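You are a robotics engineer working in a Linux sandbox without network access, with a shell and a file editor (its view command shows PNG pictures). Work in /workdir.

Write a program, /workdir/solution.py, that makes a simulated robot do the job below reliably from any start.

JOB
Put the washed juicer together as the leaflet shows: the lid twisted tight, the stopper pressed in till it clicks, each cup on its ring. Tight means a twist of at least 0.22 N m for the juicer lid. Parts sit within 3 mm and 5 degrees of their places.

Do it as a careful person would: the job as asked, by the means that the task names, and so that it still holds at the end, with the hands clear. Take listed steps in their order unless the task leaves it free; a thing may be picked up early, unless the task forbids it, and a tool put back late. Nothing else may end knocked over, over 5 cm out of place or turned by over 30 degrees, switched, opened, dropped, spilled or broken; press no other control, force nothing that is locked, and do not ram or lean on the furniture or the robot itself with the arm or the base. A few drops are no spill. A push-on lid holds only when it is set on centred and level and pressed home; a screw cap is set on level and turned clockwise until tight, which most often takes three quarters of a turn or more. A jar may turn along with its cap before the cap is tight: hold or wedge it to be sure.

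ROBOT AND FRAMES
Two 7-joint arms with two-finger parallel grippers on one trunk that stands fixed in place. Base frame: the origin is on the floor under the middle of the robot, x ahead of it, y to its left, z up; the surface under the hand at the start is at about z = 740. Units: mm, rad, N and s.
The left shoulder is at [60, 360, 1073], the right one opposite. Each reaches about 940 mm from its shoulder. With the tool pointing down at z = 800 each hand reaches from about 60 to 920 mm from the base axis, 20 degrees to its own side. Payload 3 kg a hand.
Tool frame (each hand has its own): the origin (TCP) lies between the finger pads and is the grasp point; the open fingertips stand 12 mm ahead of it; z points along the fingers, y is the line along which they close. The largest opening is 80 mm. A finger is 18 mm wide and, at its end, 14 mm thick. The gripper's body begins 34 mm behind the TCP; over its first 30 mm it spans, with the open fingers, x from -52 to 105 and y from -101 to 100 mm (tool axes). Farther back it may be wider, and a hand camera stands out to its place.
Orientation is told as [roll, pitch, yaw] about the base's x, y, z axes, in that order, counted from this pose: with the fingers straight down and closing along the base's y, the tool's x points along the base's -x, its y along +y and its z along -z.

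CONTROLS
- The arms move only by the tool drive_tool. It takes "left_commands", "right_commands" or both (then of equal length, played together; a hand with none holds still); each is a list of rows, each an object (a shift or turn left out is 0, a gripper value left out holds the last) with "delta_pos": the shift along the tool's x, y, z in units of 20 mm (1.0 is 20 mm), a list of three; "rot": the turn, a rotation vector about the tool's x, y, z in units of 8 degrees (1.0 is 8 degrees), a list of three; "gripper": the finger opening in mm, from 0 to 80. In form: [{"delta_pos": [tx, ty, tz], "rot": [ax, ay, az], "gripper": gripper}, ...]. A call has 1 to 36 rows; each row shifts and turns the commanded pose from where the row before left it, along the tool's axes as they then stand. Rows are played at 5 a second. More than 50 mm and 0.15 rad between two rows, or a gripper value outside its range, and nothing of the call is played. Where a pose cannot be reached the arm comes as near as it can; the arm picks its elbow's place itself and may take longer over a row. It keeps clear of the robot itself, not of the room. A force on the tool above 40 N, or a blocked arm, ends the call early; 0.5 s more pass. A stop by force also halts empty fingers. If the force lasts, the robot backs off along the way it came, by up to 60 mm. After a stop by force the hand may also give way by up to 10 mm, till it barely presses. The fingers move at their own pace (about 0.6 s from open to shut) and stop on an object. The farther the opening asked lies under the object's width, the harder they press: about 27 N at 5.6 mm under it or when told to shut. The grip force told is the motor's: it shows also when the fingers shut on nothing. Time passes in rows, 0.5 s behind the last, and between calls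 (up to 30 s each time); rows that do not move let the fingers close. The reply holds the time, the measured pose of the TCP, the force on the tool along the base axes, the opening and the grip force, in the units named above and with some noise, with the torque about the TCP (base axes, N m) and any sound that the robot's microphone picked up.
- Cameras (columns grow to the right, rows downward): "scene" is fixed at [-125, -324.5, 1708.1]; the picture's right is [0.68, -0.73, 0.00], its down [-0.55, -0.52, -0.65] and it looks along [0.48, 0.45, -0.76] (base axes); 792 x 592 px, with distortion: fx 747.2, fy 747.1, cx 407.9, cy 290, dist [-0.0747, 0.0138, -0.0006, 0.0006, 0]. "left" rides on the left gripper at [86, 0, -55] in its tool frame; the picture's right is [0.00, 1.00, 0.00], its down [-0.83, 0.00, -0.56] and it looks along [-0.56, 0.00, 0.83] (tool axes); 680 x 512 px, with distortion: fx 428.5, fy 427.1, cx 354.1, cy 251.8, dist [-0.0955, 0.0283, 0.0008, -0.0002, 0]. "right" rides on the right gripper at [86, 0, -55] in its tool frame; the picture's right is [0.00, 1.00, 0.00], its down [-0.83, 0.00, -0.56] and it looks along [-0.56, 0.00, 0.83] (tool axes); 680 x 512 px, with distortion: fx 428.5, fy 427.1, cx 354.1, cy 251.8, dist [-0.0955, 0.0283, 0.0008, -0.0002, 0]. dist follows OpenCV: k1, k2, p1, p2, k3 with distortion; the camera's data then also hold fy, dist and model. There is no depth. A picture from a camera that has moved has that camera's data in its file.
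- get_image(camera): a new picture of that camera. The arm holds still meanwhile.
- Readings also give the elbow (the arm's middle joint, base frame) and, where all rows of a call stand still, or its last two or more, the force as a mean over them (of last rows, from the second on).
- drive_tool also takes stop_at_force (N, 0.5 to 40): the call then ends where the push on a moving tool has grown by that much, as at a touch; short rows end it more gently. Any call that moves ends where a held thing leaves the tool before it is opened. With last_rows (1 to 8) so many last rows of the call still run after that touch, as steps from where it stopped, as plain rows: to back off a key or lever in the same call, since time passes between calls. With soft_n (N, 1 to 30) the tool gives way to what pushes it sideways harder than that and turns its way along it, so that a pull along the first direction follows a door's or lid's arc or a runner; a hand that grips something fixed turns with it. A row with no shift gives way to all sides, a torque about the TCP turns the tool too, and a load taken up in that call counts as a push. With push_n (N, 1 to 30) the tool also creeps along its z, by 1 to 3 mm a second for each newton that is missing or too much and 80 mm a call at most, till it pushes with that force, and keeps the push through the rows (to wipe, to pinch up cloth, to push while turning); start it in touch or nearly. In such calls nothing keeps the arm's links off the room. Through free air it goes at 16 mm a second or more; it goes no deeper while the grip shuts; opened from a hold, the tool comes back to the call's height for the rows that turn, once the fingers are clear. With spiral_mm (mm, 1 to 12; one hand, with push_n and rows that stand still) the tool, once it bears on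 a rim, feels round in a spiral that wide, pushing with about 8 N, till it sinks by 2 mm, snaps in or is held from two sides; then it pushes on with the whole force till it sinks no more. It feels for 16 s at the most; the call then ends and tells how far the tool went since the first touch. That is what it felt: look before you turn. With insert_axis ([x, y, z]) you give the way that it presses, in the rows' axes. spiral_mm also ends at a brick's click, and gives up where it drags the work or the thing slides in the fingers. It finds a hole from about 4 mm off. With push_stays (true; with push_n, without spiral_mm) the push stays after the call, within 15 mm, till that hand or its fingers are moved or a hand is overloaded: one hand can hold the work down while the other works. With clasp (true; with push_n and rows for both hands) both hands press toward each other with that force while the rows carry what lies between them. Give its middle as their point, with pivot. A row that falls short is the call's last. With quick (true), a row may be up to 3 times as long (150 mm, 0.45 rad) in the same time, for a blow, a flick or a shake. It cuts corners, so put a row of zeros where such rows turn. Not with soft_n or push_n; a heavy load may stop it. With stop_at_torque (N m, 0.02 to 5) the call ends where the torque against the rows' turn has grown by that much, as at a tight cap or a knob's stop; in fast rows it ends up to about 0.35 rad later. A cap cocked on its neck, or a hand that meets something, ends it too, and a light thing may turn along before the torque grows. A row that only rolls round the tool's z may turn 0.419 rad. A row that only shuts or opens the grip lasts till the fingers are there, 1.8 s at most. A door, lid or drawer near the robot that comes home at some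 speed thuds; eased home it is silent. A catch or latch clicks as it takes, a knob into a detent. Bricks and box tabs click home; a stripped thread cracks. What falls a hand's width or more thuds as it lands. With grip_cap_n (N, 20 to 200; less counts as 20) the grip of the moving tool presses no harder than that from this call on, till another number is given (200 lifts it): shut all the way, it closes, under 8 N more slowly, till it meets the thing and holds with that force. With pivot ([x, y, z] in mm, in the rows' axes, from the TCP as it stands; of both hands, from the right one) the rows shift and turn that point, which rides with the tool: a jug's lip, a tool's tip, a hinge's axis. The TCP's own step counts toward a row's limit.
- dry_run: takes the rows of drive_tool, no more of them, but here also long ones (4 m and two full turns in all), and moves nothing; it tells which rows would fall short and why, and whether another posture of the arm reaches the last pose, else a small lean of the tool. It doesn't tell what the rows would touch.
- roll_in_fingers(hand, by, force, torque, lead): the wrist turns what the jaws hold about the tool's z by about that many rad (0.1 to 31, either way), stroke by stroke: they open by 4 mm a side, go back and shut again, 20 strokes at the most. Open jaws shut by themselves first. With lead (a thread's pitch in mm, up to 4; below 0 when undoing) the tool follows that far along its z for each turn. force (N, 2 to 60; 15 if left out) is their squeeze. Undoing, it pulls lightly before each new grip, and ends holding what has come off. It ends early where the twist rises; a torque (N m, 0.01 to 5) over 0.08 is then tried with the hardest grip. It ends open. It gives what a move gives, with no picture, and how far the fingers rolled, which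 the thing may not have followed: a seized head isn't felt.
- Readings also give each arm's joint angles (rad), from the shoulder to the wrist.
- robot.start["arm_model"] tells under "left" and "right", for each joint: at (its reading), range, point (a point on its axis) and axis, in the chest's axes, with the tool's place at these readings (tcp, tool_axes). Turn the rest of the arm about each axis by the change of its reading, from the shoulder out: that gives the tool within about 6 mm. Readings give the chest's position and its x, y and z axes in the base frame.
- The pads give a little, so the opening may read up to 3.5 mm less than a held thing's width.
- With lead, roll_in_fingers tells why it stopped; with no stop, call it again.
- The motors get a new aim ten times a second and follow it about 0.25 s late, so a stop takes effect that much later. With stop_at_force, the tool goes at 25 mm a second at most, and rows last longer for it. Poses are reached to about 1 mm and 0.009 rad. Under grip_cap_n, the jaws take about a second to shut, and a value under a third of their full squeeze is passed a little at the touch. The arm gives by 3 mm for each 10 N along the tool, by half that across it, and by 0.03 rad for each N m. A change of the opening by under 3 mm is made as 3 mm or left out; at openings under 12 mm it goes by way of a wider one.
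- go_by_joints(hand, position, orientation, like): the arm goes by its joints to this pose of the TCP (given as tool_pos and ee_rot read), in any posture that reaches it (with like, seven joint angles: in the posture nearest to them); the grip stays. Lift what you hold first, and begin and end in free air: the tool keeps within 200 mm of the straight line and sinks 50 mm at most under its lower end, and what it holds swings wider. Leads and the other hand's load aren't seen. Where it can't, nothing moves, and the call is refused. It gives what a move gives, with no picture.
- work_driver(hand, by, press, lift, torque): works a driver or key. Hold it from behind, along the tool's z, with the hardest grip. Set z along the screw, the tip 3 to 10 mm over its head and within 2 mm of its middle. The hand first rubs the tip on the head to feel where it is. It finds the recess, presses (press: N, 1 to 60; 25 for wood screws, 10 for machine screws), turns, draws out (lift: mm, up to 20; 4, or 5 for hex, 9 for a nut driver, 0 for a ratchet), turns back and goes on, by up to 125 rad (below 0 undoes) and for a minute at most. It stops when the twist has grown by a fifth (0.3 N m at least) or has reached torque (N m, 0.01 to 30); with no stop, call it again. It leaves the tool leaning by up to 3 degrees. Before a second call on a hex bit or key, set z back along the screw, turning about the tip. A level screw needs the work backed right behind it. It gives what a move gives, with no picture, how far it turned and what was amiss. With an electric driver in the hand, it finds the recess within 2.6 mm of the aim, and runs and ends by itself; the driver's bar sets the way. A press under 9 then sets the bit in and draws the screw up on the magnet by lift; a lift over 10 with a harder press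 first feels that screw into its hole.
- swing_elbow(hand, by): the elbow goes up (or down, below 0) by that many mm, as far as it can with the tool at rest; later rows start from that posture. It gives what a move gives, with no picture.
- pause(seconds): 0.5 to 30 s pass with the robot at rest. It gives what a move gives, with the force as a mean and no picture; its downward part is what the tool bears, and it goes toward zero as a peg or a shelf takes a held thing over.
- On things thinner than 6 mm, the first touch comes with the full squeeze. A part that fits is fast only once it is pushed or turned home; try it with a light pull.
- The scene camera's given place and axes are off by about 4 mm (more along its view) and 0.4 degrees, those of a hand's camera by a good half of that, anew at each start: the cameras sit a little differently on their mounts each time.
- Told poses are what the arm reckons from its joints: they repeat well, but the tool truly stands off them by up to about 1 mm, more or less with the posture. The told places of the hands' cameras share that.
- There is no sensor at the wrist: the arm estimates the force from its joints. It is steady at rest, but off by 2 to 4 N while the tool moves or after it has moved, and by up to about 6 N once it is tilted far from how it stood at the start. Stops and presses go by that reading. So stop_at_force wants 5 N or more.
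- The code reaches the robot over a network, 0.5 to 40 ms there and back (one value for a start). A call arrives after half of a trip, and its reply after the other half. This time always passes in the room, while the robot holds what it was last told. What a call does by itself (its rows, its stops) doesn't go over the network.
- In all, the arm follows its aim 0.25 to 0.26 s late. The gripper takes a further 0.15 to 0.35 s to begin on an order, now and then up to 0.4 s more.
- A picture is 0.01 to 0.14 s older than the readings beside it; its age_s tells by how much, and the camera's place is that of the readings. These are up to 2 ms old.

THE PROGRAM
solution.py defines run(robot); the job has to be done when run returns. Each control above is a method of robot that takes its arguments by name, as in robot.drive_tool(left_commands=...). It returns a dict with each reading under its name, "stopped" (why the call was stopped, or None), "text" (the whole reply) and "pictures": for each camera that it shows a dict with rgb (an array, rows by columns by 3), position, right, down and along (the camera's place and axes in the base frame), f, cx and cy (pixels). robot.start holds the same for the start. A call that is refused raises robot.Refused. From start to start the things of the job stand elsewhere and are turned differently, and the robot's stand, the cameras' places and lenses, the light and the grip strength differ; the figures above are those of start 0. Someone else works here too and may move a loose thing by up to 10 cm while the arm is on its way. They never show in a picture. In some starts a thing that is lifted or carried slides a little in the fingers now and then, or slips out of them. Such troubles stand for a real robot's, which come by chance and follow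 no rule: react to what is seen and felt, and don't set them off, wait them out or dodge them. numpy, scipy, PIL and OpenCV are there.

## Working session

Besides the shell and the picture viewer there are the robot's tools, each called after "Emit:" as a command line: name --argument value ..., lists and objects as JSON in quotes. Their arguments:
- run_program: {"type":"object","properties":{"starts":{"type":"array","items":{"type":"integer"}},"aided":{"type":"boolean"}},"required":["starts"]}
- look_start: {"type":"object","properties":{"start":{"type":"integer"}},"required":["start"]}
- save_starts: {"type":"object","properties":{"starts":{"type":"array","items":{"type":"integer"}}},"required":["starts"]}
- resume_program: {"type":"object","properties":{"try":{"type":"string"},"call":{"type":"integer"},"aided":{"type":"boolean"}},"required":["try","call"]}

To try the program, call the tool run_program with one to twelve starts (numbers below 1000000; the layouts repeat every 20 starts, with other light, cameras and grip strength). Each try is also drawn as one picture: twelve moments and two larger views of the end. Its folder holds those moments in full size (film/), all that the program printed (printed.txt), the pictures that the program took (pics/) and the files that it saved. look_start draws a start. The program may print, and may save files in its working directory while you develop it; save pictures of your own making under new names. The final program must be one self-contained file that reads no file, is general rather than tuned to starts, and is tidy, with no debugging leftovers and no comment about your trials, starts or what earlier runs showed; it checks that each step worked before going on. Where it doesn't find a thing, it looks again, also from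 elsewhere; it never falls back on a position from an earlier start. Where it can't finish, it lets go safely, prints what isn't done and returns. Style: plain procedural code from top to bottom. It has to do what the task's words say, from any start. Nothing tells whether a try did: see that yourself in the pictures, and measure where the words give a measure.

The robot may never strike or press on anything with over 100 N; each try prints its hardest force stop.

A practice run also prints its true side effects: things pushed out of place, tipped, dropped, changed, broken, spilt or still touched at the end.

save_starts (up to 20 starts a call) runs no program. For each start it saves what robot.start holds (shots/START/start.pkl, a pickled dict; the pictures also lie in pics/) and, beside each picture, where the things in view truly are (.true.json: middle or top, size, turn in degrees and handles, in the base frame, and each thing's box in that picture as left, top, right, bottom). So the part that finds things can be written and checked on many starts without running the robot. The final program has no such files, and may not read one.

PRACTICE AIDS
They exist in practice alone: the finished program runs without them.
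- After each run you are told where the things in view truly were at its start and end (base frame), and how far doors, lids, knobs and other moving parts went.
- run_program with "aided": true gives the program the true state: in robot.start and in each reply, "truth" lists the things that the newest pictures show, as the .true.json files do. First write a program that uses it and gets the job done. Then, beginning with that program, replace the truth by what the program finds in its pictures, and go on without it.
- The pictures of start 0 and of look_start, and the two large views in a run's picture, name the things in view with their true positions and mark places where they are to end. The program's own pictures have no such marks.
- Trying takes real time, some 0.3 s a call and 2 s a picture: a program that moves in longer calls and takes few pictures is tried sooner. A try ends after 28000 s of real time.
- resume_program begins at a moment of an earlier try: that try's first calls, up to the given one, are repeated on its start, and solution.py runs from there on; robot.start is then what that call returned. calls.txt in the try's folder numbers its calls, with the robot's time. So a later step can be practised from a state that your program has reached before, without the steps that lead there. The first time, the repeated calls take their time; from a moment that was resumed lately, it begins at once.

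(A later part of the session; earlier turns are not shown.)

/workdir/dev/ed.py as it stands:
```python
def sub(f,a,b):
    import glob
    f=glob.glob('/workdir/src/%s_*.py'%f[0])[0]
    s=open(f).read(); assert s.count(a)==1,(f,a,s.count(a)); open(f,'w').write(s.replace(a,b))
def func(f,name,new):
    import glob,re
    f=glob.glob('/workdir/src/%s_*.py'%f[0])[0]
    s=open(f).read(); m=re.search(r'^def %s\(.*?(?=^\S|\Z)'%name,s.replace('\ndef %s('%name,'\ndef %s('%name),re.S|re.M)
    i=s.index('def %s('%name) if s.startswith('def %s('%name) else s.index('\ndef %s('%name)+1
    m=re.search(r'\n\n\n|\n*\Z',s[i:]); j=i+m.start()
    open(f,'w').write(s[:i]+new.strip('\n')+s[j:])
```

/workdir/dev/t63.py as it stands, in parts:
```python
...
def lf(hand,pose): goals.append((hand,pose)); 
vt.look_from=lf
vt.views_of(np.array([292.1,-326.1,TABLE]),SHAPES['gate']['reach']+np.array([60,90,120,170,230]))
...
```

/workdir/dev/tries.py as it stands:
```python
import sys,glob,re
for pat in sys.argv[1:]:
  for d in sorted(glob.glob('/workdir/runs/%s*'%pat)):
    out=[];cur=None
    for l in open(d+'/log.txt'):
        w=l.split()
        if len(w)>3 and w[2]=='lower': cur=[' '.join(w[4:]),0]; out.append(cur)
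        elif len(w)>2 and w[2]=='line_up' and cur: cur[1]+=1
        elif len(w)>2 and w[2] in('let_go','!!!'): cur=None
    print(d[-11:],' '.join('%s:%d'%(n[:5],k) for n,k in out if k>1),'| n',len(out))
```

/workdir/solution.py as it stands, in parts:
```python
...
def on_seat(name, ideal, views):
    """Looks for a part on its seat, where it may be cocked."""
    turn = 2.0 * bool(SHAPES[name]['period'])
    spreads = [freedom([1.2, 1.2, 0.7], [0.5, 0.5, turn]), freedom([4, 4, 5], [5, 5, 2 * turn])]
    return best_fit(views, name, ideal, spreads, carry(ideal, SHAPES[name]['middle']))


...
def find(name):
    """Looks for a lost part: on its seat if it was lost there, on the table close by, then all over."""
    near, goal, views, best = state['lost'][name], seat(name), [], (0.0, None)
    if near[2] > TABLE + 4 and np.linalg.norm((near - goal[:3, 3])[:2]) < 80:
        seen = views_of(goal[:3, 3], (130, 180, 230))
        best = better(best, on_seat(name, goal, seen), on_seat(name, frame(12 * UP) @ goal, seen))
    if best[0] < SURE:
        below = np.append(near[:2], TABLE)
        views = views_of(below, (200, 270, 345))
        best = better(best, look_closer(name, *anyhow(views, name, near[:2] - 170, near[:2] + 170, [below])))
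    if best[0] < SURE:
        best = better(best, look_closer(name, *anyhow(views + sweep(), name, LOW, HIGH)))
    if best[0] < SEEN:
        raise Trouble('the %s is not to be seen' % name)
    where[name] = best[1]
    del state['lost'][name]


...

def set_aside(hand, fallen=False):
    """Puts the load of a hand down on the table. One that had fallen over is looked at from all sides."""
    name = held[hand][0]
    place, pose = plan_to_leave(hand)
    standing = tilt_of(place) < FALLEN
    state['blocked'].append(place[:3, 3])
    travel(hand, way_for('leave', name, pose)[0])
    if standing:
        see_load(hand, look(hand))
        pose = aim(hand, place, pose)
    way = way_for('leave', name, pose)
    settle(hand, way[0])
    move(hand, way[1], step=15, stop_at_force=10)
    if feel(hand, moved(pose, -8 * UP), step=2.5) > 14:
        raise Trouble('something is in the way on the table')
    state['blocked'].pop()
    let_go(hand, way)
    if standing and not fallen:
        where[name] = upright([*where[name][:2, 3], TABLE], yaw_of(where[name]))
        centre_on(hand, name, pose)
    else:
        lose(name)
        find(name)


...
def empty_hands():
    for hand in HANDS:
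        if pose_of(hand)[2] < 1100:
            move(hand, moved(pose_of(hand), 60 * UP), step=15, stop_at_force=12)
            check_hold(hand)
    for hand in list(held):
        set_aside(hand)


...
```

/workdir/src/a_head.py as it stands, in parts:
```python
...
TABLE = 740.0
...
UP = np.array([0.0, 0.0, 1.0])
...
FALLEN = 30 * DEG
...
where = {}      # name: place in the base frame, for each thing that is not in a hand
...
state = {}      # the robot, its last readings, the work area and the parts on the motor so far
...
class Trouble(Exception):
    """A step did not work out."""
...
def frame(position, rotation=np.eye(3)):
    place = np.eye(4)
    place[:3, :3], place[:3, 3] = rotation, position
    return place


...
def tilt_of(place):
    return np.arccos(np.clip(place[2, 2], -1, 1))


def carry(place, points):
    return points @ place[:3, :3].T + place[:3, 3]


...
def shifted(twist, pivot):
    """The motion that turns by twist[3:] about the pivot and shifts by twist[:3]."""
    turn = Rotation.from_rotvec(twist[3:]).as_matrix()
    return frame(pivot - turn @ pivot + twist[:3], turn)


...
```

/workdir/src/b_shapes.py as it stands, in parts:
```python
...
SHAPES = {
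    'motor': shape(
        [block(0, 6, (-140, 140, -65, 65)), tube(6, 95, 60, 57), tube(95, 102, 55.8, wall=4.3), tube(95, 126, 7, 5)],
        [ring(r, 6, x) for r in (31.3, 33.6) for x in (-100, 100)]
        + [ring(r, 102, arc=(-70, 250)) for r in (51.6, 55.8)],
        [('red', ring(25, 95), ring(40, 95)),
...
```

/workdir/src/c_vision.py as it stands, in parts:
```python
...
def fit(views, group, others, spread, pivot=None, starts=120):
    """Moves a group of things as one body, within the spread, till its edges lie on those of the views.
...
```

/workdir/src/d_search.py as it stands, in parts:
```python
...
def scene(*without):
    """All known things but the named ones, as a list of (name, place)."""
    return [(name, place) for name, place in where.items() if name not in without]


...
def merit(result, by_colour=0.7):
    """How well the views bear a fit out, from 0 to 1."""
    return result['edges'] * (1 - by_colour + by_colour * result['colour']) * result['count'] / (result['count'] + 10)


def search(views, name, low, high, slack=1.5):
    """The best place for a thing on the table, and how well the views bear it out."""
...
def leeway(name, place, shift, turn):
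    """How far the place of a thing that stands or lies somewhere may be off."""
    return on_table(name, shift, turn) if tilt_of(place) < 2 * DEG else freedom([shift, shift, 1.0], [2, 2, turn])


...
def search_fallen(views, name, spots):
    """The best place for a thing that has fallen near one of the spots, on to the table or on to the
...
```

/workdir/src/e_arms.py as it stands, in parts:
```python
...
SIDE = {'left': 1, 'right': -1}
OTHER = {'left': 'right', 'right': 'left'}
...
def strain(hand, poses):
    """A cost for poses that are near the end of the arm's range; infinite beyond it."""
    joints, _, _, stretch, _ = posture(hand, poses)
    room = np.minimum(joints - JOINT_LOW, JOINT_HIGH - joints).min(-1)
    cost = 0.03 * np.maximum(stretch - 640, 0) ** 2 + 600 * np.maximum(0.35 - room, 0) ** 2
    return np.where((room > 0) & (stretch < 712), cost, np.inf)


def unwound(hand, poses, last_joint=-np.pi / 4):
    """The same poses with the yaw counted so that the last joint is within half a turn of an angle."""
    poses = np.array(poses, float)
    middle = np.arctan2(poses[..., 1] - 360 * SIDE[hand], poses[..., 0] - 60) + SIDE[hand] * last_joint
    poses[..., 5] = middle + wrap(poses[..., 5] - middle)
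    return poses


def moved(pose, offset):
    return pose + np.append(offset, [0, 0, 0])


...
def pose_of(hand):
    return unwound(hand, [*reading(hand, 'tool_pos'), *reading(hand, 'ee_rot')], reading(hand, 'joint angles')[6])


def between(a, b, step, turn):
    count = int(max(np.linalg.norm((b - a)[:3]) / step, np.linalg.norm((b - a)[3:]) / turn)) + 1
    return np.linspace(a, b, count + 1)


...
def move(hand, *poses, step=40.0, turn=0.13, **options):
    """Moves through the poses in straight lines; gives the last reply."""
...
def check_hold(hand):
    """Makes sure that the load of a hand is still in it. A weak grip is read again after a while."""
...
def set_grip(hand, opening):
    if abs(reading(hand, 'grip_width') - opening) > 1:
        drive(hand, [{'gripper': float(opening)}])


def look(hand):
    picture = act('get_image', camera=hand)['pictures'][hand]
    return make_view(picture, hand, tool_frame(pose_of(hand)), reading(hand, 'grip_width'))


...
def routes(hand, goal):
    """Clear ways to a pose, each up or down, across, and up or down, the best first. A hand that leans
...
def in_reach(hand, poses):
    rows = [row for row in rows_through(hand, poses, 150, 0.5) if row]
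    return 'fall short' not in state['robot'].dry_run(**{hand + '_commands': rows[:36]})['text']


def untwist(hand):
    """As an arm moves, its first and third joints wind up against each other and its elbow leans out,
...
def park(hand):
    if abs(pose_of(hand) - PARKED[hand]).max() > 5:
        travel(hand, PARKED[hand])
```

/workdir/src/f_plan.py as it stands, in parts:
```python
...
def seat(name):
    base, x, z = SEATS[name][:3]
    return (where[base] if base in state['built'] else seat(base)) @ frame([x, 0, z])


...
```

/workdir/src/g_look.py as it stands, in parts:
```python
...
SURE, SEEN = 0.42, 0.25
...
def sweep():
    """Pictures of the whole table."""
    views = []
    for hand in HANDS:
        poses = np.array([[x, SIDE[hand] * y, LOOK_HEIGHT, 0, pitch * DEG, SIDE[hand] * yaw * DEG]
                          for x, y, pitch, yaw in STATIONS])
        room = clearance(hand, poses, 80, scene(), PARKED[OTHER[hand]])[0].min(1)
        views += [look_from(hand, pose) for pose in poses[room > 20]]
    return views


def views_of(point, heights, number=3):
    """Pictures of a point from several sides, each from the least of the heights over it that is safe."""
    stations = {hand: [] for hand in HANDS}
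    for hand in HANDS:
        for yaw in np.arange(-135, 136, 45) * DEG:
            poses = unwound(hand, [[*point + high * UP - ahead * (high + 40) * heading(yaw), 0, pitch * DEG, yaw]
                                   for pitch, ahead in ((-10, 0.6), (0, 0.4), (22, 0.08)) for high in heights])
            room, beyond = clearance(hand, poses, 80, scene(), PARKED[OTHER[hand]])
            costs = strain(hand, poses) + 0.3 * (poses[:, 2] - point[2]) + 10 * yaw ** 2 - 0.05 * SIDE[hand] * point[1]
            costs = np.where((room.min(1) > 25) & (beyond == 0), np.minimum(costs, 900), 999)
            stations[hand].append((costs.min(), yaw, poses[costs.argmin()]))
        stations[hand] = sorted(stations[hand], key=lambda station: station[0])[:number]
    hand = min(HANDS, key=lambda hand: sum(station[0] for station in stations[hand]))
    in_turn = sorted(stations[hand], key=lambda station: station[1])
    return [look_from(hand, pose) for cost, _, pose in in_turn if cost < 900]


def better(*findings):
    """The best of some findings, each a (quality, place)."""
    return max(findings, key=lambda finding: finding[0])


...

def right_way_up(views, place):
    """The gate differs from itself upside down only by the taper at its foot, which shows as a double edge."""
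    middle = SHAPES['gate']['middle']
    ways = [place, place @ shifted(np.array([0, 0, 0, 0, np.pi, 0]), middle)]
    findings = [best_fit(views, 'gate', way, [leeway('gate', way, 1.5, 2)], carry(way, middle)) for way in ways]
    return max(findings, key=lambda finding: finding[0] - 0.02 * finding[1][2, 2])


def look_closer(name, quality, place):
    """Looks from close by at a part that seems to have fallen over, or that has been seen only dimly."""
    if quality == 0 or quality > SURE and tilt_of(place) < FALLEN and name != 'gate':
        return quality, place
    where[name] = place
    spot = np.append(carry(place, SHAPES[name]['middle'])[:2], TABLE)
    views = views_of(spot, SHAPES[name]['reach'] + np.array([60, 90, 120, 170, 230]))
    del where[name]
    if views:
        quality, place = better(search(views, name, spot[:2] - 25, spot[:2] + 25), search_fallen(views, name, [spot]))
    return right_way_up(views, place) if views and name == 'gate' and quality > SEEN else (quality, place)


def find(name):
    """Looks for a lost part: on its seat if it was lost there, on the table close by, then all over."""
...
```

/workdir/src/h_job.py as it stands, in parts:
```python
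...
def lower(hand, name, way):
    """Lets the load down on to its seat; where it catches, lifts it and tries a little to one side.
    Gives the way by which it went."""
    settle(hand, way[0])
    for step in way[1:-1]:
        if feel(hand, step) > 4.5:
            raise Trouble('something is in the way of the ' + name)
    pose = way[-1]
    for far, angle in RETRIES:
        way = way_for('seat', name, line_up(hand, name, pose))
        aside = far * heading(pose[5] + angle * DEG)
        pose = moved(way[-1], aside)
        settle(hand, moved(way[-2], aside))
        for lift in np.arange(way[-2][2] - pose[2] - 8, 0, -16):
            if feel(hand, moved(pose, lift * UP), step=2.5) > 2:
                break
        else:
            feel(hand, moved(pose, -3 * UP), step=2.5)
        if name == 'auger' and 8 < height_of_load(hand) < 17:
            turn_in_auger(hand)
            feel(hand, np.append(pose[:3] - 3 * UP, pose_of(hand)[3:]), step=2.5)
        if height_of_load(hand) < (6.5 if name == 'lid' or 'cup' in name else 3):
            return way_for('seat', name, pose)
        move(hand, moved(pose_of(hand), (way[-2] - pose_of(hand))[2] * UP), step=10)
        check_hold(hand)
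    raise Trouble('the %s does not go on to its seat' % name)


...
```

```bash
cd /workdir/dev; export OMP_NUM_THREADS=1 OPENBLAS_NUM_THREADS=1; cat > _e.py <<'E'
from ed import *
func('g','right_way_up','''
def right_way_up(views, name, place):
    """The gate and the cage differ from themselves upside down only by a few edges at their ends."""
    middle = SHAPES[name]['middle']
    ways = [place, place @ shifted(np.array([0, 0, 0, 0, np.pi, 0]), middle)]
    results = [fit(views, [(name, way)], scene(name), leeway(name, way, 1.5, 2), carry(way, middle)) for way in ways]
    k = np.argmax([result['edges'] - 0.02 * way[2, 2] for result, way in zip(results, ways)])
    return max(merit(result, 0.45) for result in results), results[k]['motion'] @ ways[k]
''')
func('g','look_closer','''
def look_closer(name, quality, place):
    """Looks from close by at a part that may have fallen over, or that has been seen only dimly."""
    two_faced = name in ('gate', 'cage')
    if quality == 0 or quality > SURE and tilt_of(place) < FALLEN and not two_faced:
        return quality, place
    where[name] = place
    spot = np.append(carry(place, SHAPES[name]['middle'])[:2], TABLE)
    views = views_of(spot, SHAPES[name]['reach'] + np.array([60, 90, 120, 170, 230]))
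    del where[name]
    if views:
        quality, place = better(search(views, name, spot[:2] - 25, spot[:2] + 25), search_fallen(views, name, [spot]))
    return right_way_up(views, name, place) if views and two_faced and quality > SEEN else (quality, place)
''')
func('g','look_from','''
def look_from(hand, poses):
    """Pictures from those of the poses to which there is a clear way."""
    views = []
    park(OTHER[hand])
    set_grip(hand, 80)
    for pose in poses:
        way = clear_way(hand, pose)
        if way:
            follow(hand, way)
            views.append(look(hand))
    return views
''')
sub('g',"views += [look_from(hand, pose) for pose in poses[room > 20]]","views += look_from(hand, poses[room > 20])")
sub('g',"return [look_from(hand, pose) for cost, _, pose in in_turn if cost < 900]","return look_from(hand, [pose for cost, _, pose in in_turn if cost < 900])")
sub('g',"""            costs = strain(hand, poses) + 0.3 * (poses[:, 2] - point[2]) + 10 * yaw ** 2 - 0.05 * SIDE[hand] * point[1]
""","""            costs = np.max([strain(hand, moved(poses, lift * UP)) for lift in (0, 40)], 0)
            costs += 0.3 * (poses[:, 2] - point[2]) + 10 * yaw ** 2 - 0.05 * SIDE[hand] * point[1]
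""")
func('e','travel','''
def clear_way(hand, goal):
    """The corners of a clear way to a pose that the arm can follow, or None."""
    return next((way for _, way in zip(range(12), routes(hand, unwound(hand, goal))) if in_reach(hand, way)), None)


def follow(hand, way):
    """Takes a hand along a way, in short stages."""
    for corner in way:
        if abs((corner - pose_of(hand)) * [1, 1, 1, 100, 100, 100]).max() > 2.5:
            for stage in between(pose_of(hand), corner, 230, 2.4)[1:]:
                stopped = move(hand, stage)['stopped']
                check_hold(hand)
                if stopped or np.linalg.norm((pose_of(hand) - stage)[:3]) > 12:
                    raise Trouble('the %s hand was stopped on its way' % hand)
                untwist(hand)


def travel(hand, goal):
    way = clear_way(hand, goal)
    if not way:
        raise Trouble('no clear way for the %s hand' % hand)
    follow(hand, way)
''')
sub('h',"(6.5 if name == 'lid' or 'cup' in name else 3)","(6.5 if name in ('lid', 'stopper', 'pulp cup', 'juice cup') else 3)")
E
python _e.py; cat build.py; python heights.py 037 038 039 | tail -30; grep -n "look_from" ../src/*.py fake.py
```

```text
"""build.py [final] | [stop=TAG] [resume=RUN:TAG]"""
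import sys,glob,pickle
src=''.join(open(f).read() for f in sorted(glob.glob('/workdir/src/[a-z]_*.py')))
o=dict(a.split('=',1) for a in sys.argv[1:] if '=' in a)
if 'final' not in sys.argv:
    src+="\n_TRACE=[f for f in 'take set_aside move_on_table line_up lower turn_in_auger twist reach_for let_go press_seal check_seated touch_top recover find travel shove put_down'.split() if f in globals()]\n_STOP=%r\n"%o.get('stop')
    if 'resume' in o:
        run,tag=o['resume'].split(':'); d=glob.glob('/workdir/runs/%s*'%run)[0]; s=pickle.load(open(d+'/dbg.pkl','rb'))['snaps'][tag]
        src+='import pickle\n_RESUME=%r\n_RESUME_STATE=pickle.loads(%r)\n'%(tag,pickle.dumps(s)); print('resume',d,'call',s['n'])
    else: src+='_RESUME=None\n'
    src+=open('/workdir/dev/wrap.py').read()
    if 'drill' in o: src+='_DRILL=%r\n_SEED=%d\n_COUNT=%d\n'%(o['drill'].split(','),int(o.get('seed',0)),int(o.get('count',1)))+open('/workdir/dev/drill.py').read()
open('/workdir/solution.py','w').write(src.rstrip()+'\n'); compile(src,'s','exec'); print(len(src.split('\n')),'lines')
('auger', False) 4 [3.0, 4.8, 7.1, 7.3]
('auger', True) 14 [0.1 0.4 0.8 1.4 2.9]
('bowl', False) 3 [6.0, 6.9, 7.7]
('bowl', True) 14 [-0.3 -0.3  0.3  1.   1.8]
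('cage', False) 36 [3.6, 4.2, 4.3, 4.4, 4.5, 4.5, 4.5, 4.6, 4.7, 4.8, 5.0, 5.2, 48.5, 49.8, 49.9, 50.2, 50.4, 51.1]
('cage', True) 13 [-0.8 -0.5  0.   0.7  1.2]
('gate', True) 12 [-0.6 -0.6  0.4  0.7  0.9]
('hopper', True) 12 [-1.2 -1.1 -0.3 -0.   0.1]
('juice cup', True) 12 [-0.2  0.2  0.7  1.1  2.1]
('lid', True) 13 [3.4 3.9 4.3 4.9 5. ]
('pulp cup', True) 12 [-1.  -0.5  0.2  1.1  1.2]
('pusher', True) 12 [-0.3 -0.2  0.4  1.   2. ]
('seal', True) 14 [-0.8 -0.3  1.   1.9  2.3]
('stopper', False) 14 [3.8, 4.0, 4.2, 10.6, 11.3, 11.3, 12.4, 12.7, 13.1, 13.5, 13.8, 13.8, 14.0, 14.2]
('stopper', True) 12 [1.5 1.8 2.1 2.4 2.9]
('strainer', True) 13 [0.  0.1 1.  1.9 2.1]
../src/g_look.py:11:def look_from(hand, poses):
../src/g_look.py:31:        views += look_from(hand, poses[room > 20])
../src/g_look.py:50:    return look_from(hand, [pose for cost, _, pose in in_turn if cost < 900])
```

```bash
cd /workdir/dev; export OMP_NUM_THREADS=1 OPENBLAS_NUM_THREADS=1; cat > _e.py <<'E'
from ed import *
func('h','resting','''
def resting(name):
    """Where a part comes to rest on its seat: the lid and the stopper are higher till they are made fast."""
    return frame({'lid': 4, 'stopper': 1.5}.get(name, 0) * UP * (name not in state['built'])) @ seat(name)
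''')
E
python _e.py; d=$(ls -d ../runs/039_start213*); grep -v '      \. ' $d/log.txt | grep -v travel | sed -n '/put_on cage/,$p' | cut -c1-170 | grep -vE "line_up|fit bowl" | head -150 | tail -95
```

```text
 260  344.9    fit cage q 0.43 moved [-0.0, -0.2, 0.1] yaw -0.0 tilt 0.1 ERR [0.9, -0.5, 4.6] yaw 0.0 truetilt 180 age 0
 266  350.0    fit cage q 0.48 moved [-1.2, 0.1, -0.1] yaw -0.0 tilt 1.7 ERR [1.5, 0.2, 4.9] yaw 0.0 truetilt 178 age 0
 274  360.5    fit cage q 0.49 moved [0.1, -0.0, 0.0] yaw 0.0 tilt 0.4 ERR [0.7, -0.3, 5.1] yaw 0.0 truetilt 179 age 0
 283  371.9    fit cage q 0.47 moved [0.4, -0.1, -0.2] yaw -0.0 tilt 0.4 ERR [1.6, 0.7, 4.4] yaw 0.0 truetilt 179 age 0
 292  383.2    fit cage q 0.46 moved [0.1, -0.1, 0.4] yaw -0.0 tilt 0.3 ERR [1.3, 0.2, 4.9] yaw 0.0 truetilt 180 age 0
 297  387.5    fit cage q 0.46 moved [-0.9, 0.2, -0.1] yaw 0.0 tilt 1.5 ERR [0.8, 0.4, 4.3] yaw 0.0 truetilt 178 age 0
 303  392.4    fit cage q 0.46 moved [1.4, -0.1, 0.6] yaw -0.0 tilt 2.1 ERR [0.3, 0.1, 4.9] yaw 0.0 truetilt 178 age 0
 312  403.7    fit cage q 0.45 moved [0.3, 0.2, -0.1] yaw -0.0 tilt 0.4 ERR [0.8, -0.2, 5.2] yaw 0.0 truetilt 179 age 0
 317  408.6 !!! lower the cage does not go on to its seat
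 318  410.0 recover
 319  412.9 set_aside right
 324  418.2    fit cage q 0.38 moved [-0.1, -1.1, -0.4] yaw -0.0 tilt 1.0 ERR [0.5, -0.3, 4.9] yaw 0.0 truetilt 179 age 0
 329  424.5 let_go right
 332  427.7    fit cage q 0.47 moved [0.1, 0.2, -0.2] yaw 0.0 tilt 0.0 ERR [0.5, -0.1, 0.3] yaw 0.0 truetilt 180 age 0
 332  427.7 take cage ('right', (51.5, 4, 9, 43.4), 0, -1, 0, 0)
 332  427.7 reach_for cage right
 337  431.0    fit cage q 0.35 moved [-0.1, 0.2, -0.4] yaw 0.0 tilt 0.0 ERR [0.4, 0.1, 0.1] yaw 0.0 truetilt 180 age 0
 340  435.4    fit cage q 0.37 moved [2.4, 1.8, -0.3] yaw 0.0 tilt 0.0 ERR [2.9, 1.9, 0.2] yaw 0.0 truetilt 180 age 0
 349  443.9    fit cage q 0.46 moved [0.9, 0.2, 4.7] yaw -0.0 tilt 1.2 ERR [1.3, -0.3, 4.7] yaw 0.0 truetilt 179 age 0
 349  443.9    fit cage q 0.46 moved [-0.2, -0.1, 0.3] yaw 0.0 tilt 0.9 ERR [1.1, -0.3, 5.0] yaw 0.0 truetilt 179 age 0
 349  443.9 lower right cage
 353  447.2    fit cage q 0.42 moved [0.0, -0.0, -0.1] yaw 0.0 tilt 0.2 ERR [0.8, 0.6, 4.5] yaw 0.0 truetilt 180 age 0
 362  458.7    fit cage q 0.43 moved [0.0, 0.1, 0.4] yaw 0.0 tilt 0.3 ERR [0.3, -0.6, 4.9] yaw 0.0 truetilt 180 age 0
 371  469.9    fit cage q 0.42 moved [0.4, 0.3, 0.3] yaw 0.0 tilt 0.5 ERR [0.8, 0.5, 4.5] yaw 0.0 truetilt 180 age 0
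 380  481.1    fit cage q 0.42 moved [0.4, 0.2, 0.1] yaw 0.0 tilt 0.1 ERR [1.2, 0.1, 4.3] yaw 0.0 truetilt 180 age 0
 389  492.3    fit cage q 0.40 moved [0.1, 0.1, 0.1] yaw 0.0 tilt 0.2 ERR [0.3, 0.4, 5.2] yaw 0.0 truetilt 180 age 0
 395  497.1    fit cage q 0.41 moved [-1.7, 0.0, -0.1] yaw 0.0 tilt 2.2 ERR [1.0, 0.2, 4.7] yaw 0.0 truetilt 177 age 0
 403  507.5    fit cage q 0.45 moved [0.2, 0.1, 0.3] yaw 0.0 tilt 0.2 ERR [0.7, -0.3, 4.6] yaw 0.0 truetilt 180 age 0
 412  518.9    fit cage q 0.41 moved [0.3, 0.1, 0.0] yaw -0.0 tilt 0.3 ERR [1.0, 0.2, 4.6] yaw 0.0 truetilt 180 age 0
 421  530.2    fit cage q 0.44 moved [0.3, 0.2, 0.5] yaw 0.0 tilt 0.5 ERR [1.2, 0.2, 5.5] yaw 0.0 truetilt 180 age 0
 427  534.9    fit cage q 0.43 moved [-1.6, -0.3, -0.6] yaw 0.0 tilt 1.9 ERR [1.4, 0.0, 5.3] yaw 0.0 truetilt 178 age 0
 436  546.3    fit cage q 0.47 moved [0.3, 0.2, 0.1] yaw 0.0 tilt 0.3 ERR [0.7, 0.4, 4.8] yaw 0.0 truetilt 180 age 0
 445  557.3    fit cage q 0.47 moved [0.2, 0.0, 0.1] yaw -0.0 tilt 0.2 ERR [1.3, 0.1, 4.9] yaw 0.0 truetilt 180 age 0
 450  562.4 !!! lower the cage does not go on to its seat
 451  563.8 recover
 452  566.7 set_aside right
 457  572.0    fit cage q 0.36 moved [0.7, -1.1, -4.6] yaw 0.0 tilt 2.0 ERR [-0.4, -0.8, 5.5] yaw 0.0 truetilt 178 age 0
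 457  572.0    fit cage q 0.38 moved [0.2, 0.3, -0.4] yaw -0.0 tilt 2.1 ERR [-0.2, -0.6, 5.1] yaw 0.0 truetilt 178 age 0
 462  578.5 let_go right
 465  581.6    fit cage q 0.46 moved [-0.3, 0.7, -0.6] yaw 0.0 tilt 0.0 ERR [0.2, 0.6, -1.1] yaw 0.0 truetilt 180 age 3
 465  581.6 take cage ('right', (51.5, 4, 9, 43.4), 0, -1, 0, 0)
 465  581.6 reach_for cage right
 470  585.0    fit cage q 0.35 moved [-0.3, 0.4, -0.7] yaw 0.0 tilt 0.0 ERR [-0.1, 1.0, -1.2] yaw 0.0 truetilt 180 age 8
 473  589.3    fit cage q 0.36 moved [2.9, 1.4, -0.3] yaw 0.0 tilt 0.0 ERR [2.8, 2.4, -0.8] yaw 0.0 truetilt 180 age 11
 482  597.9    fit cage q 0.43 moved [0.4, -0.1, 4.8] yaw -0.0 tilt 1.5 ERR [1.5, 0.3, 5.0] yaw 0.0 truetilt 179 age 0
 482  597.9    fit cage q 0.44 moved [-0.2, -0.3, 0.4] yaw -0.0 tilt 1.4 ERR [1.4, 0.1, 5.4] yaw 0.0 truetilt 179 age 0
 482  597.9 lower right cage
 486  601.3    fit cage q 0.40 moved [-0.1, 0.1, 0.0] yaw 0.0 tilt 0.5 ERR [0.9, 0.5, 4.9] yaw 0.0 truetilt 180 age 0
 495  612.4    fit cage q 0.39 moved [-0.3, 0.3, -0.5] yaw 0.0 tilt 0.7 ERR [1.5, 0.6, 5.2] yaw 0.0 truetilt 179 age 0
 503  623.1    fit cage q 0.39 moved [-0.3, 0.1, 0.4] yaw -0.0 tilt 0.4 ERR [0.5, -0.0, 5.0] yaw 0.0 truetilt 180 age 0
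 512  634.4    fit cage q 0.37 moved [1.1, -0.3, -0.5] yaw -0.0 tilt 0.4 ERR [0.9, 0.4, 4.9] yaw 0.0 truetilt 180 age 0
 520  645.2    fit cage q 0.39 moved [0.0, 0.1, -0.2] yaw -0.0 tilt 0.2 ERR [1.1, -0.4, 5.2] yaw 0.0 truetilt 179 age 0
 526  650.1    fit cage q 0.38 moved [-0.7, -0.0, -0.2] yaw 0.0 tilt 0.7 ERR [0.9, 0.2, 4.8] yaw 0.0 truetilt 179 age 0
 535  661.5    fit cage q 0.41 moved [0.2, 0.1, 0.2] yaw 0.0 tilt 0.3 ERR [1.5, -0.0, 4.3] yaw 0.0 truetilt 180 age 0
 544  672.7    fit cage q 0.40 moved [0.2, -0.0, 0.0] yaw 0.0 tilt 0.4 ERR [1.3, 0.0, 4.7] yaw 0.0 truetilt 180 age 0
 550  677.6    fit cage q 0.38 moved [-0.4, -0.7, -0.7] yaw -0.0 tilt 1.0 ERR [1.8, -0.1, 3.9] yaw 0.0 truetilt 179 age 0
 556  682.6    fit cage q 0.42 moved [-0.6, 0.1, 0.5] yaw 0.0 tilt 0.6 ERR [1.5, 0.2, 4.5] yaw 0.0 truetilt 179 age 0
 564  693.3    fit cage q 0.40 moved [0.0, -0.2, 0.0] yaw 0.0 tilt 0.2 ERR [0.5, 0.0, 5.0] yaw 0.0 truetilt 180 age 0
 573  704.7    fit cage q 0.41 moved [0.3, 0.3, 0.0] yaw -0.0 tilt 0.2 ERR [1.6, -0.4, 4.7] yaw 0.0 truetilt 180 age 0
 578  709.6 !!! lower the cage does not go on to its seat
 579  711.0 recover
 580  713.9 set_aside right
 586  719.9    fit cage q 0.35 moved [-0.5, -1.0, 0.3] yaw -0.0 tilt 0.8 ERR [1.0, 0.0, 5.7] yaw 0.0 truetilt 179 age 0
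 591  726.3 let_go right
 594  729.3    fit cage q 0.45 moved [-0.4, 3.4, -0.0] yaw 0.0 tilt 0.0 ERR [0.4, 0.2, 0.5] yaw 0.0 truetilt 180 age 0
 594  729.3 take cage ('right', (51.5, 4, 9, 43.4), 0, -1, 0, 0)
 594  729.3 reach_for cage right
 599  732.8    fit cage q 0.38 moved [0.1, -0.2, -0.3] yaw 0.0 tilt 0.0 ERR [0.5, 0.1, 0.2] yaw 0.0 truetilt 180 age 0
 602  737.2    fit cage q 0.37 moved [2.2, 1.8, -0.7] yaw 0.0 tilt 0.0 ERR [2.7, 1.9, -0.2] yaw 0.0 truetilt 180 age 0
 611  748.0 recover
 612  748.6 find cage
 624  757.9    fit cage q 0.16 moved [-0.5, -0.0, -1.0] yaw -0.0 tilt 0.8 ERR [0.1, 4.0, -38.5] yaw 0.0 truetilt 139 age 0
 624  757.9    fit cage q 0.13 moved [-3.2, 2.2, -1.4] yaw 0.0 tilt 0.3 ERR [-2.4, 6.7, -26.9] yaw 0.0 truetilt 139 age 0
 643  777.5    search cage q 0.07 [576.1, -153.9] ERR [56.1, -148.9, -136.5] yaw 0.0 truetilt 139 age 0
 643  777.5    fallen cage q 0.16 tilt 176 ERR [-24.7, -91.1, -130.8] yaw 0.0 truetilt 139 age 0 spots [[521.0, 0.0], [495.0, 166.0], [475.0, -110.0], [495.0, -142.0], [4
 665  815.1    search cage q 0.03 [475.4, -119.4] ERR [-44.6, -114.4, -136.5] yaw 0.0 truetilt 139 age 0
 665  815.1    fallen cage q 0.07 tilt 0 ERR [-17.6, -97.1, -131.6] yaw 0.0 truetilt 139 age 0 spots [[495.0, -96.0]] cpu 4
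 725  875.1    search cage q 0.18 [528.9, -224.5] ERR [8.9, -219.5, -137.0] yaw 0.0 truetilt 139 age 0
 725  875.1    fallen cage q 0.11 tilt 89 ERR [-175.8, 537.2, -119.1] yaw 0.0 truetilt 139 age 0 spots [[946.0, -480.0], [946.0, -440.0], [346.0, 540.0], [950.0, -400.0]]
 740  907.6    search cage q 0.13 [518.4, -225.8] ERR [-1.6, -220.8, -136.2] yaw 0.0 truetilt 139 age 0
 740  907.6    fallen cage q 0.13 tilt 90 ERR [-1.0, -238.3, -121.1] yaw 0.0 truetilt 139 age 0 spots [[529.0, -225.0]] cpu 4
 740  907.6 !!! find the cage is not to be seen
 740  907.6 recover
 741  915.2 find cage
 753  925.5    fit cage q 0.17 moved [-1.0, -0.1, -1.8] yaw 0.0 tilt 0.5 ERR [-0.2, 4.5, -39.3] yaw 0.0 truetilt 139 age 0
 753  925.5    fit cage q 0.14 moved [-4.3, 1.4, -0.8] yaw 0.0 tilt 0.4 ERR [-3.7, 5.7, -26.3] yaw 0.0 truetilt 139 age 0
 772  943.6    search cage q 0.07 [601.0, -156.9] ERR [81.0, -151.9, -136.6] yaw 0.0 truetilt 139 age 0
 772  943.6    fallen cage q 0.18 tilt 89 ERR [-35.9, -61.2, -119.7] yaw 0.0 truetilt 139 age 0 spots [[521.0, 0.0], [475.0, -110.0], [495.0, 166.0], [495.0, -142.0], [45
 796  983.3    search cage q 0.03 [466.0, -84.7] ERR [-54.0, -79.7, -136.5] yaw 0.0 truetilt 139 age 0
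 796  983.3    fallen cage q 0.08 tilt 179 ERR [-24.2, -96.8, -132.6] yaw 0.0 truetilt 139 age 0 spots [[484.0, -66.0]] cpu 5
 857 1043.9    search cage q 0.17 [533.7, -255.6] ERR [13.7, -250.6, -136.8] yaw 0.0 truetilt 139 age 0
 857 1043.9    fallen cage q 0.10 tilt 90 ERR [456.8, -491.6, -118.5] yaw 0.0 truetilt 139 age 0 spots [[942.0, -480.0], [942.0, -440.0], [386.0, 544.0], [910.0, -460.0]]
 872 1076.0    search cage q 0.11 [544.6, -251.5] ERR [24.6, -246.5, -136.4] yaw 0.0 truetilt 139 age 0
 872 1076.0    fallen cage q 0.15 tilt 178 ERR [-0.2, -244.8, -140.2] yaw 0.0 truetilt 139 age 0 spots [[534.0, -256.0]] cpu 2
 872 1076.0 !!! find the cage is not to be seen
```

```bash
cd /workdir/dev; cat fake.py; cat rep.sh; cat stats.py
```

```text
"""runs the real flow on a kinematic stand-in with perfect vision; python fake.py layouts"""
import vt,sys,time,traceback
from vt import *
exec(''.join(open(f).read() for f in sorted(glob.glob('/workdir/src/[e-z]_*.py'))), vars(vt))
from vt import *
G=vars(vt)
class Fake:
    class Refused(Exception): pass
    def __init__(s):
        s.T={h:tool_frame(PARKED[h]) for h in HANDS}; s.w={h:80. for h in HANDS}; s.n=0; s.rows=0; s.start=s.reply(); s.turned=0
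    def reply(s,stopped=None,text=''):
        r=dict(stopped=stopped,text=text)
        for h in HANDS:
            p=pose_from(h,s.T[h]); r.update({h+'_tool_pos':list(p[:3]),h+'_ee_rot':list(p[3:]),h+'_grip_width':s.w[h],h+'_finger_force':20,h+'_elbow':posture(h,p)[2],h+'_joint angles':[0,0,0.58*posture(h,p)[0][0]+0.1,0,0,0,-0.785],h+'_ft_force':[0,0,0],h+'_wrist_torque':[0,0,1.0 if getattr(s,'turned',0)>184*DEG else 0]})
        return r
    def pause(s,**k): return s.reply()
    def swing_elbow(s,**k): return s.reply()
    def dry_run(s,**k): return dict(text='')
    def drive_tool(s,**k):
        s.n+=1
        for h in HANDS:
            for row in k.get(h+'_commands',[]):
                s.rows+=1
                s.T[h]=s.T[h]@frame(20*np.array(row.get('delta_pos',[0,0,0.])),Rotation.from_rotvec(8*DEG*np.array(row.get('rot',[0,0,0.]))).as_matrix())
                if 'gripper' in row: s.w[h]=max(row['gripper'],OUT.get('width',0) if row['gripper']<33 and OUT.get('taking') else 0)
                if 'stop_at_torque' in k:
                    s.turned+=8*DEG*row['rot'][2]
                    if s.turned>184*DEG: return s.reply('torque')
        return s.reply(text='heard: snap')
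OUT={}
def patch(name,f): old=G[name]; G[name]=f; return old
patch('look',lambda h:dict(tool=tool_frame(pose_of(h)),hand=h))
patch('best_fit',lambda v,n,p,s,pv=None:(0.9,p.copy()))
_take=patch('take',None)
def take(name,key,pose):
    OUT.update(taking=True,width=key[1][1]-1)
    takes=options('take',name,where[name],scene(name),OUT.get('spare',False))
    LOG.append('%s:%s%d'%(name[:3],key[0][0],takes[key][0] if key in takes else -1))
    try: _take(name,key,pose)
    finally: OUT['taking']=False
G['take']=take
_mot=patch('move_on_table',None)
def mot(name):
    OUT['spare']=True; LOG.append('RELAY(')
    try: _mot(name)
    finally: OUT['spare']=False
    LOG.append('->%s)'%where[name][:2,3].round().astype(int).tolist() if name in where else '?)')
G['move_on_table']=mot
_feel=patch('feel',None)
def feel(hand,pose,step=5.0,force=6.0):
    left=_feel(hand,pose,step,force)
    if hand in held:
        name,inside=held[hand]; P=state['robot'].T[hand]@inside; low=carry(P,SHAPES[name]['skin'])[:,2].min()
        floor=resting(name)[2,3] if np.linalg.norm((P-seat(name))[:2,3])<5 else TABLE
        if low<floor: state['robot'].T[hand][2,3]+=floor-low; act('pause'); return floor-low
    return left
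G['feel']=feel
_tt=patch('touch_top',None)
def tt(*a): _tt(*a); return 0
G['touch_top']=tt
_stroke=patch('stroke_of',None)
def stroke(h):
    r=_stroke(h); OUT['stroke '+h]='%s%d/%d'%(h[0],r[0],(r[1][5]-r[2][5])/DEG) if r[0]<np.inf else h[0]+'-'; return r
G['stroke_of']=stroke
def setup(s):
    m,w=pickle.load(open('/workdir/data/%d/cal.pkl'%s,'rb')); where.clear(); where.update(w); held.clear()
    T=truths(pickle.load(open('/workdir/data/%d/truth.pkl'%s,'rb')))
    for n in T:
        if n not in where or np.linalg.norm((where[n]-T[n])[:2,3])>30 and n!='leaflet': where[n]=T[n]
    note_area()
LOG=[]
G['print']=lambda *a:LOG.append('[%s]'%' '.join(map(str,a)))
if __name__=='__main__':
  for s in map(int,sys.argv[1:]):
    LOG.clear(); t=time.time(); G['survey']=lambda:setup(s); r=Fake()
    try: run(r)
    except Exception: LOG.append(traceback.format_exc()[-700:])
    print(s,' '.join(LOG),OUT.get('stroke left'),OUT.get('stroke right'),'rows',r.rows,'%.0fs'%(time.time()-t),flush=True)
#!/bin/bash
cd /workdir; date
for r in runs/$1_start*; do echo "== $r ey $(grep -E '\. l ' $r/log.txt | grep -oE ' ey -?[0-9]+' | awk '{print $2}' | sort -n | tail -1)"; grep -E '!!!|leant' $r/log.txt | cut -c1-170 | head -12; echo "dry refusals $(grep -c 'dry run' $r/log.txt)"; done; cd dev; python tries.py $1
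"""fit qualities and errors by context and part"""
import sys,glob,re,collections,numpy as np
S=collections.defaultdict(list)
for pat in sys.argv[1:]:
  for f in sorted(glob.glob('/workdir/runs/%s*/log.txt'%pat)):
    ctx='';k=0
    for l in open(f):
        w=l.split()
        if len(w)>2 and w[2] in('line_up','reach_for','check_seated','set_aside','find','let_go'): ctx=w[2];k=0
        m=re.search(r'fit ([a-z ]+) q (\S+) moved \[(.*?)\] yaw (\S+) tilt (\S+) ERR \[(.*?)\] yaw (\S+) truetilt (\S+) age (\d+)',l)
        if m:
            k+=1
            if int(m[9])==0: S[(ctx+(str(min(k,2)) if ctx=='reach_for' else ''),m[1])].append((float(m[2]),*eval(m[6]),float(m[5])-float(m[8]),f.split('/')[-2]+':'+w[0]))
for key in sorted(S):
    if key[0] in('find','let_go','set_aside'): continue
    a=np.array([r[:5] for r in S[key]]); e=np.linalg.norm(a[:,1:4]-np.median(a[:,1:4],0),axis=1)
    print('%-13s %-10s n %3d q min %.2f p10 %.2f med %.2f | err med %s p90 %.1f max %.1f %s | dtilt max %.1f'%(*key,len(a),a[:,0].min(),np.percentile(a[:,0],10),np.median(a[:,0]),np.median(a[:,1:4],0).round(1),np.percentile(e,90),e.max(),S[key][e.argmax()][5],abs(a[:,4]).max()))
```

```bash
cd /workdir/dev; export OMP_NUM_THREADS=1 OPENBLAS_NUM_THREADS=1; cat > _e.py <<'E'
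from ed import *
sub('h','''def set_aside(hand, fallen=False):
    """Puts the load of a hand down on the table. One that had fallen over is looked at from all sides."""''','''def set_aside(hand, in_doubt):
    """Puts the load of a hand down on the table; in doubt, it is then looked at from all sides."""''')
sub('h',"if standing and not fallen:","if standing and not in_doubt:")
sub('h',"        set_aside(hand)\n","        set_aside(hand, True)\n")
sub('g',"best = better(best, on_seat(name, goal, seen), on_seat(name, frame(12 * UP) @ goal, seen))","best = better(*[on_seat(name, frame(lift * UP) @ goal, seen) for lift in (0, 12, 25, 38)])")
E
python _e.py; ls ../runs/039_start213*; grep -E "^_SEED|^_COUNT|^_DRILL" ../solution.py; head -5 ../runs/039_start21[39]*/printed.txt; (timeout 500 python fake.py 20 21 22 23 24 25 26 27 28 29 > /tmp/f1.txt &) ; timeout 500 python fake.py 30 31 32 33 34 35 36 37 38 39 > /tmp/f2.txt; sleep 20; cat /tmp/f1.txt /tmp/f2.txt | cut -c1-330
```

```text
calls.txt
dbg.pkl
film
film.png
log.txt
pics
printed.txt
solution.py
_DRILL=['bowl', 'cage', 'strainer', 'auger', 'lid', 'gate', 'stopper', 'hopper', 'pusher', 'pulp cup', 'juice cup']
_SEED=7
_COUNT=3
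==> ../runs/039_start213/printed.txt <==
Trouble: the bowl is not in the left hand
drops ['cage', 'gate', 'strainer']
Trouble: the cage is not in the left hand
Trouble: the cage does not go on to its seat
Trouble: the cage does not go on to its seat

==> ../runs/039_start219/printed.txt <==
drops ['pusher', 'gate', 'hopper']
Trouble: the seal is not in the left hand
Trouble: the seal is not where it was
Trouble: the gate is not in the right hand
Trouble: no clear way for the right hand
20 bow:l6 sea:l53 cag:l83 str:l26 aug:l74 lid:l22 RELAY( gat:l12 ->[542, -75]) gat:r19 sto:l121 hop:r6 pus:l24 pul:r35 jui:l39 [The juicer is put together.] l0/280 r0/270 rows 1387 12s
21 bow:l5 sea:l84 cag:l72 str:l32 aug:l73 lid:r6 RELAY( gat:l5 ->[382, -88]) gat:r45 sto:l189 hop:r26 pus:l24 pul:r35 jui:l38 [The juicer is put together.] l0/270 r0/280 rows 1442 13s
22 bow:l9 sea:l294 cag:l10 str:l12 aug:l24 lid:r6 RELAY( gat:r16 ->[631, -166]) gat:r11 sto:l74 hop:r12 pus:r13 pul:r41 jui:l43 [The juicer is put together.] l0/269 r4/280 rows 1471 12s
23 bow:l7 sea:r67 cag:l49 str:l30 aug:r45 lid:r46 gat:r20 RELAY( sto:l53 ->[597, 270]) sto:l22 hop:r9 pus:r18 pul:r38 jui:l38 [The juicer is put together.] l0/280 r0/270 rows 1386 10s
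24 bow:l6 sea:l73 cag:l17 str:l24 aug:r44 lid:r6 RELAY( gat:l16 ->[383, -100]) gat:r30 sto:r23 hop:r7 pus:r32 pul:r35 jui:l48 [The juicer is put together.] l0/280 r0/270 rows 1458 10s
25 RELAY( gat:r374 ->[492, -202]) bow:l5 sea:r86 cag:l9 str:l18 aug:l24 lid:r6 gat:r33 sto:l32 hop:r7 pus:r38 pul:r36 jui:l35 [The juicer is put together.] l0/270 r0/270 rows 1486 11s
26 RELAY( gat:r10 ->[470, 218]) bow:l9 sea:r210 cag:r32 str:l52 aug:r50 lid:r6 gat:r116 sto:l44 hop:r39 pus:r45 pul:r35 jui:l38 [The juicer is put together.] l0/270 r0/270 rows 1508 13s
27 bow:l9 sea:l65 cag:l60 str:l34 RELAY( aug:r94 ->[401, -136]) aug:r47 lid:r6 RELAY( gat:r39 ->[341, -56]) gat:r38 RELAY( sto:l297 ->[581, 264]) sto:l23 hop:r19 pus:r25 pul:r35 jui:l38 [The juicer is put together.] l0/280 r0/270 rows 1499 14s
28 bow:l10 sea:l79 cag:l12 str:l37 aug:l27 lid:r6 gat:r98 sto:l25 hop:r8 pus:l49 pul:r35 jui:l36 [The juicer is put together.] l0/270 r25/270 rows 1368 8s
29 bow:l31 sea:l47 cag:l9 str:l20 aug:l47 lid:r6 gat:r101 sto:l19 hop:r48 pus:l150 pul:r40 jui:l41 [The juicer is put together.] l0/280 r68/270 rows 1451 10s
30 RELAY( gat:r321 ->[451, 234]) bow:l9 sea:r78 cag:l77 str:l79 aug:r53 lid:r12 gat:r146 sto:l34 hop:r60 pus:r20 pul:r38 jui:l38 [The juicer is put together.] l0/270 r0/270 rows 1513 13s
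31 bow:l9 sea:r76 cag:l50 str:l55 aug:r71 lid:r6 RELAY( gat:l162 ->[410, 167]) gat:r83 sto:l42 hop:r9 pus:r15 pul:r35 jui:l38 [The juicer is put together.] l0/270 r0/270 rows 1458 12s
32 RELAY( bow:l1659 ->[792, 399]) bow:l8 sea:l53 cag:l10 str:l22 RELAY( aug:r22 ->[512, -21]) aug:l23 RELAY( lid:r9 ->[532, 139]) lid:l6 gat:r36 RELAY( sto:r15 ->[612, -21]) sto:l13 RELAY( hop:r6 ->[512, -41]) hop:l6 pus:l55 pul:r50 jui:l47 [The juicer is put together.] l0/270 r- rows 1823 20s
33 RELAY( sto:r32 ->[625, -203]) bow:l9 sea:r230 cag:l23 str:l64 aug:r47 lid:r9 gat:r119 sto:r21 hop:r25 pus:r7 pul:r37 jui:l35 [The juicer is put together.] l0/270 r0/270 rows 1546 13s
34 bow:l6 sea:l70 cag:l37 str:l25 aug:r38 lid:r6 RELAY( gat:l24 ->[439, -112]) gat:r28 sto:l25 hop:r7 pus:r37 pul:r37 jui:l80 [The juicer is put together.] l0/280 r0/270 rows 1451 9s
35 bow:l16 sea:r38 cag:l79 str:l33 aug:r73 lid:r12 RELAY( gat:r21 ->[481, -179]) gat:r36 sto:l40 hop:r15 pus:l14 pul:r35 jui:l43 [The juicer is put together.] l0/270 r0/270 rows 1533 9s
36 bow:l7 sea:r95 cag:l21 str:l7 aug:r40 lid:r6 gat:r35 sto:l60 hop:r22 pus:r19 pul:r36 jui:l35 [The juicer is put together.] l0/270 r0/270 rows 1383 9s
37 bow:l13 sea:l88 cag:l9 str:l18 aug:r47 lid:r6 RELAY( gat:r16 ->[472, -121]) gat:l39 sto:r123 hop:r50 pus:r7 pul:r36 RELAY( jui:l23 ->[472, -121]) jui:r39 [The juicer is put together.] l0/280 r0/270 rows 1540 12s
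38 bow:l10 sea:l46 cag:l40 str:l31 aug:r27 lid:r6 gat:r32 sto:l51 hop:r9 pus:r34 pul:r35 jui:l41 [The juicer is put together.] l0/269 r0/270 rows 1310 8s
39 bow:l14 sea:l91 cag:l29 str:l76 aug:r70 lid:r6 RELAY( gat:r53 ->[492, -188]) gat:r24 sto:l19 hop:r11 pus:l10 pul:r38 jui:l39 [The juicer is put together.] l0/270 r0/270 rows 1422 10s
```

```bash
cd /workdir; python dev/build.py "drill=bowl,cage,strainer,auger,lid,gate,stopper,hopper,pusher,pulp cup,juice cup" seed=7 count=3
```

```text
1950 lines
```

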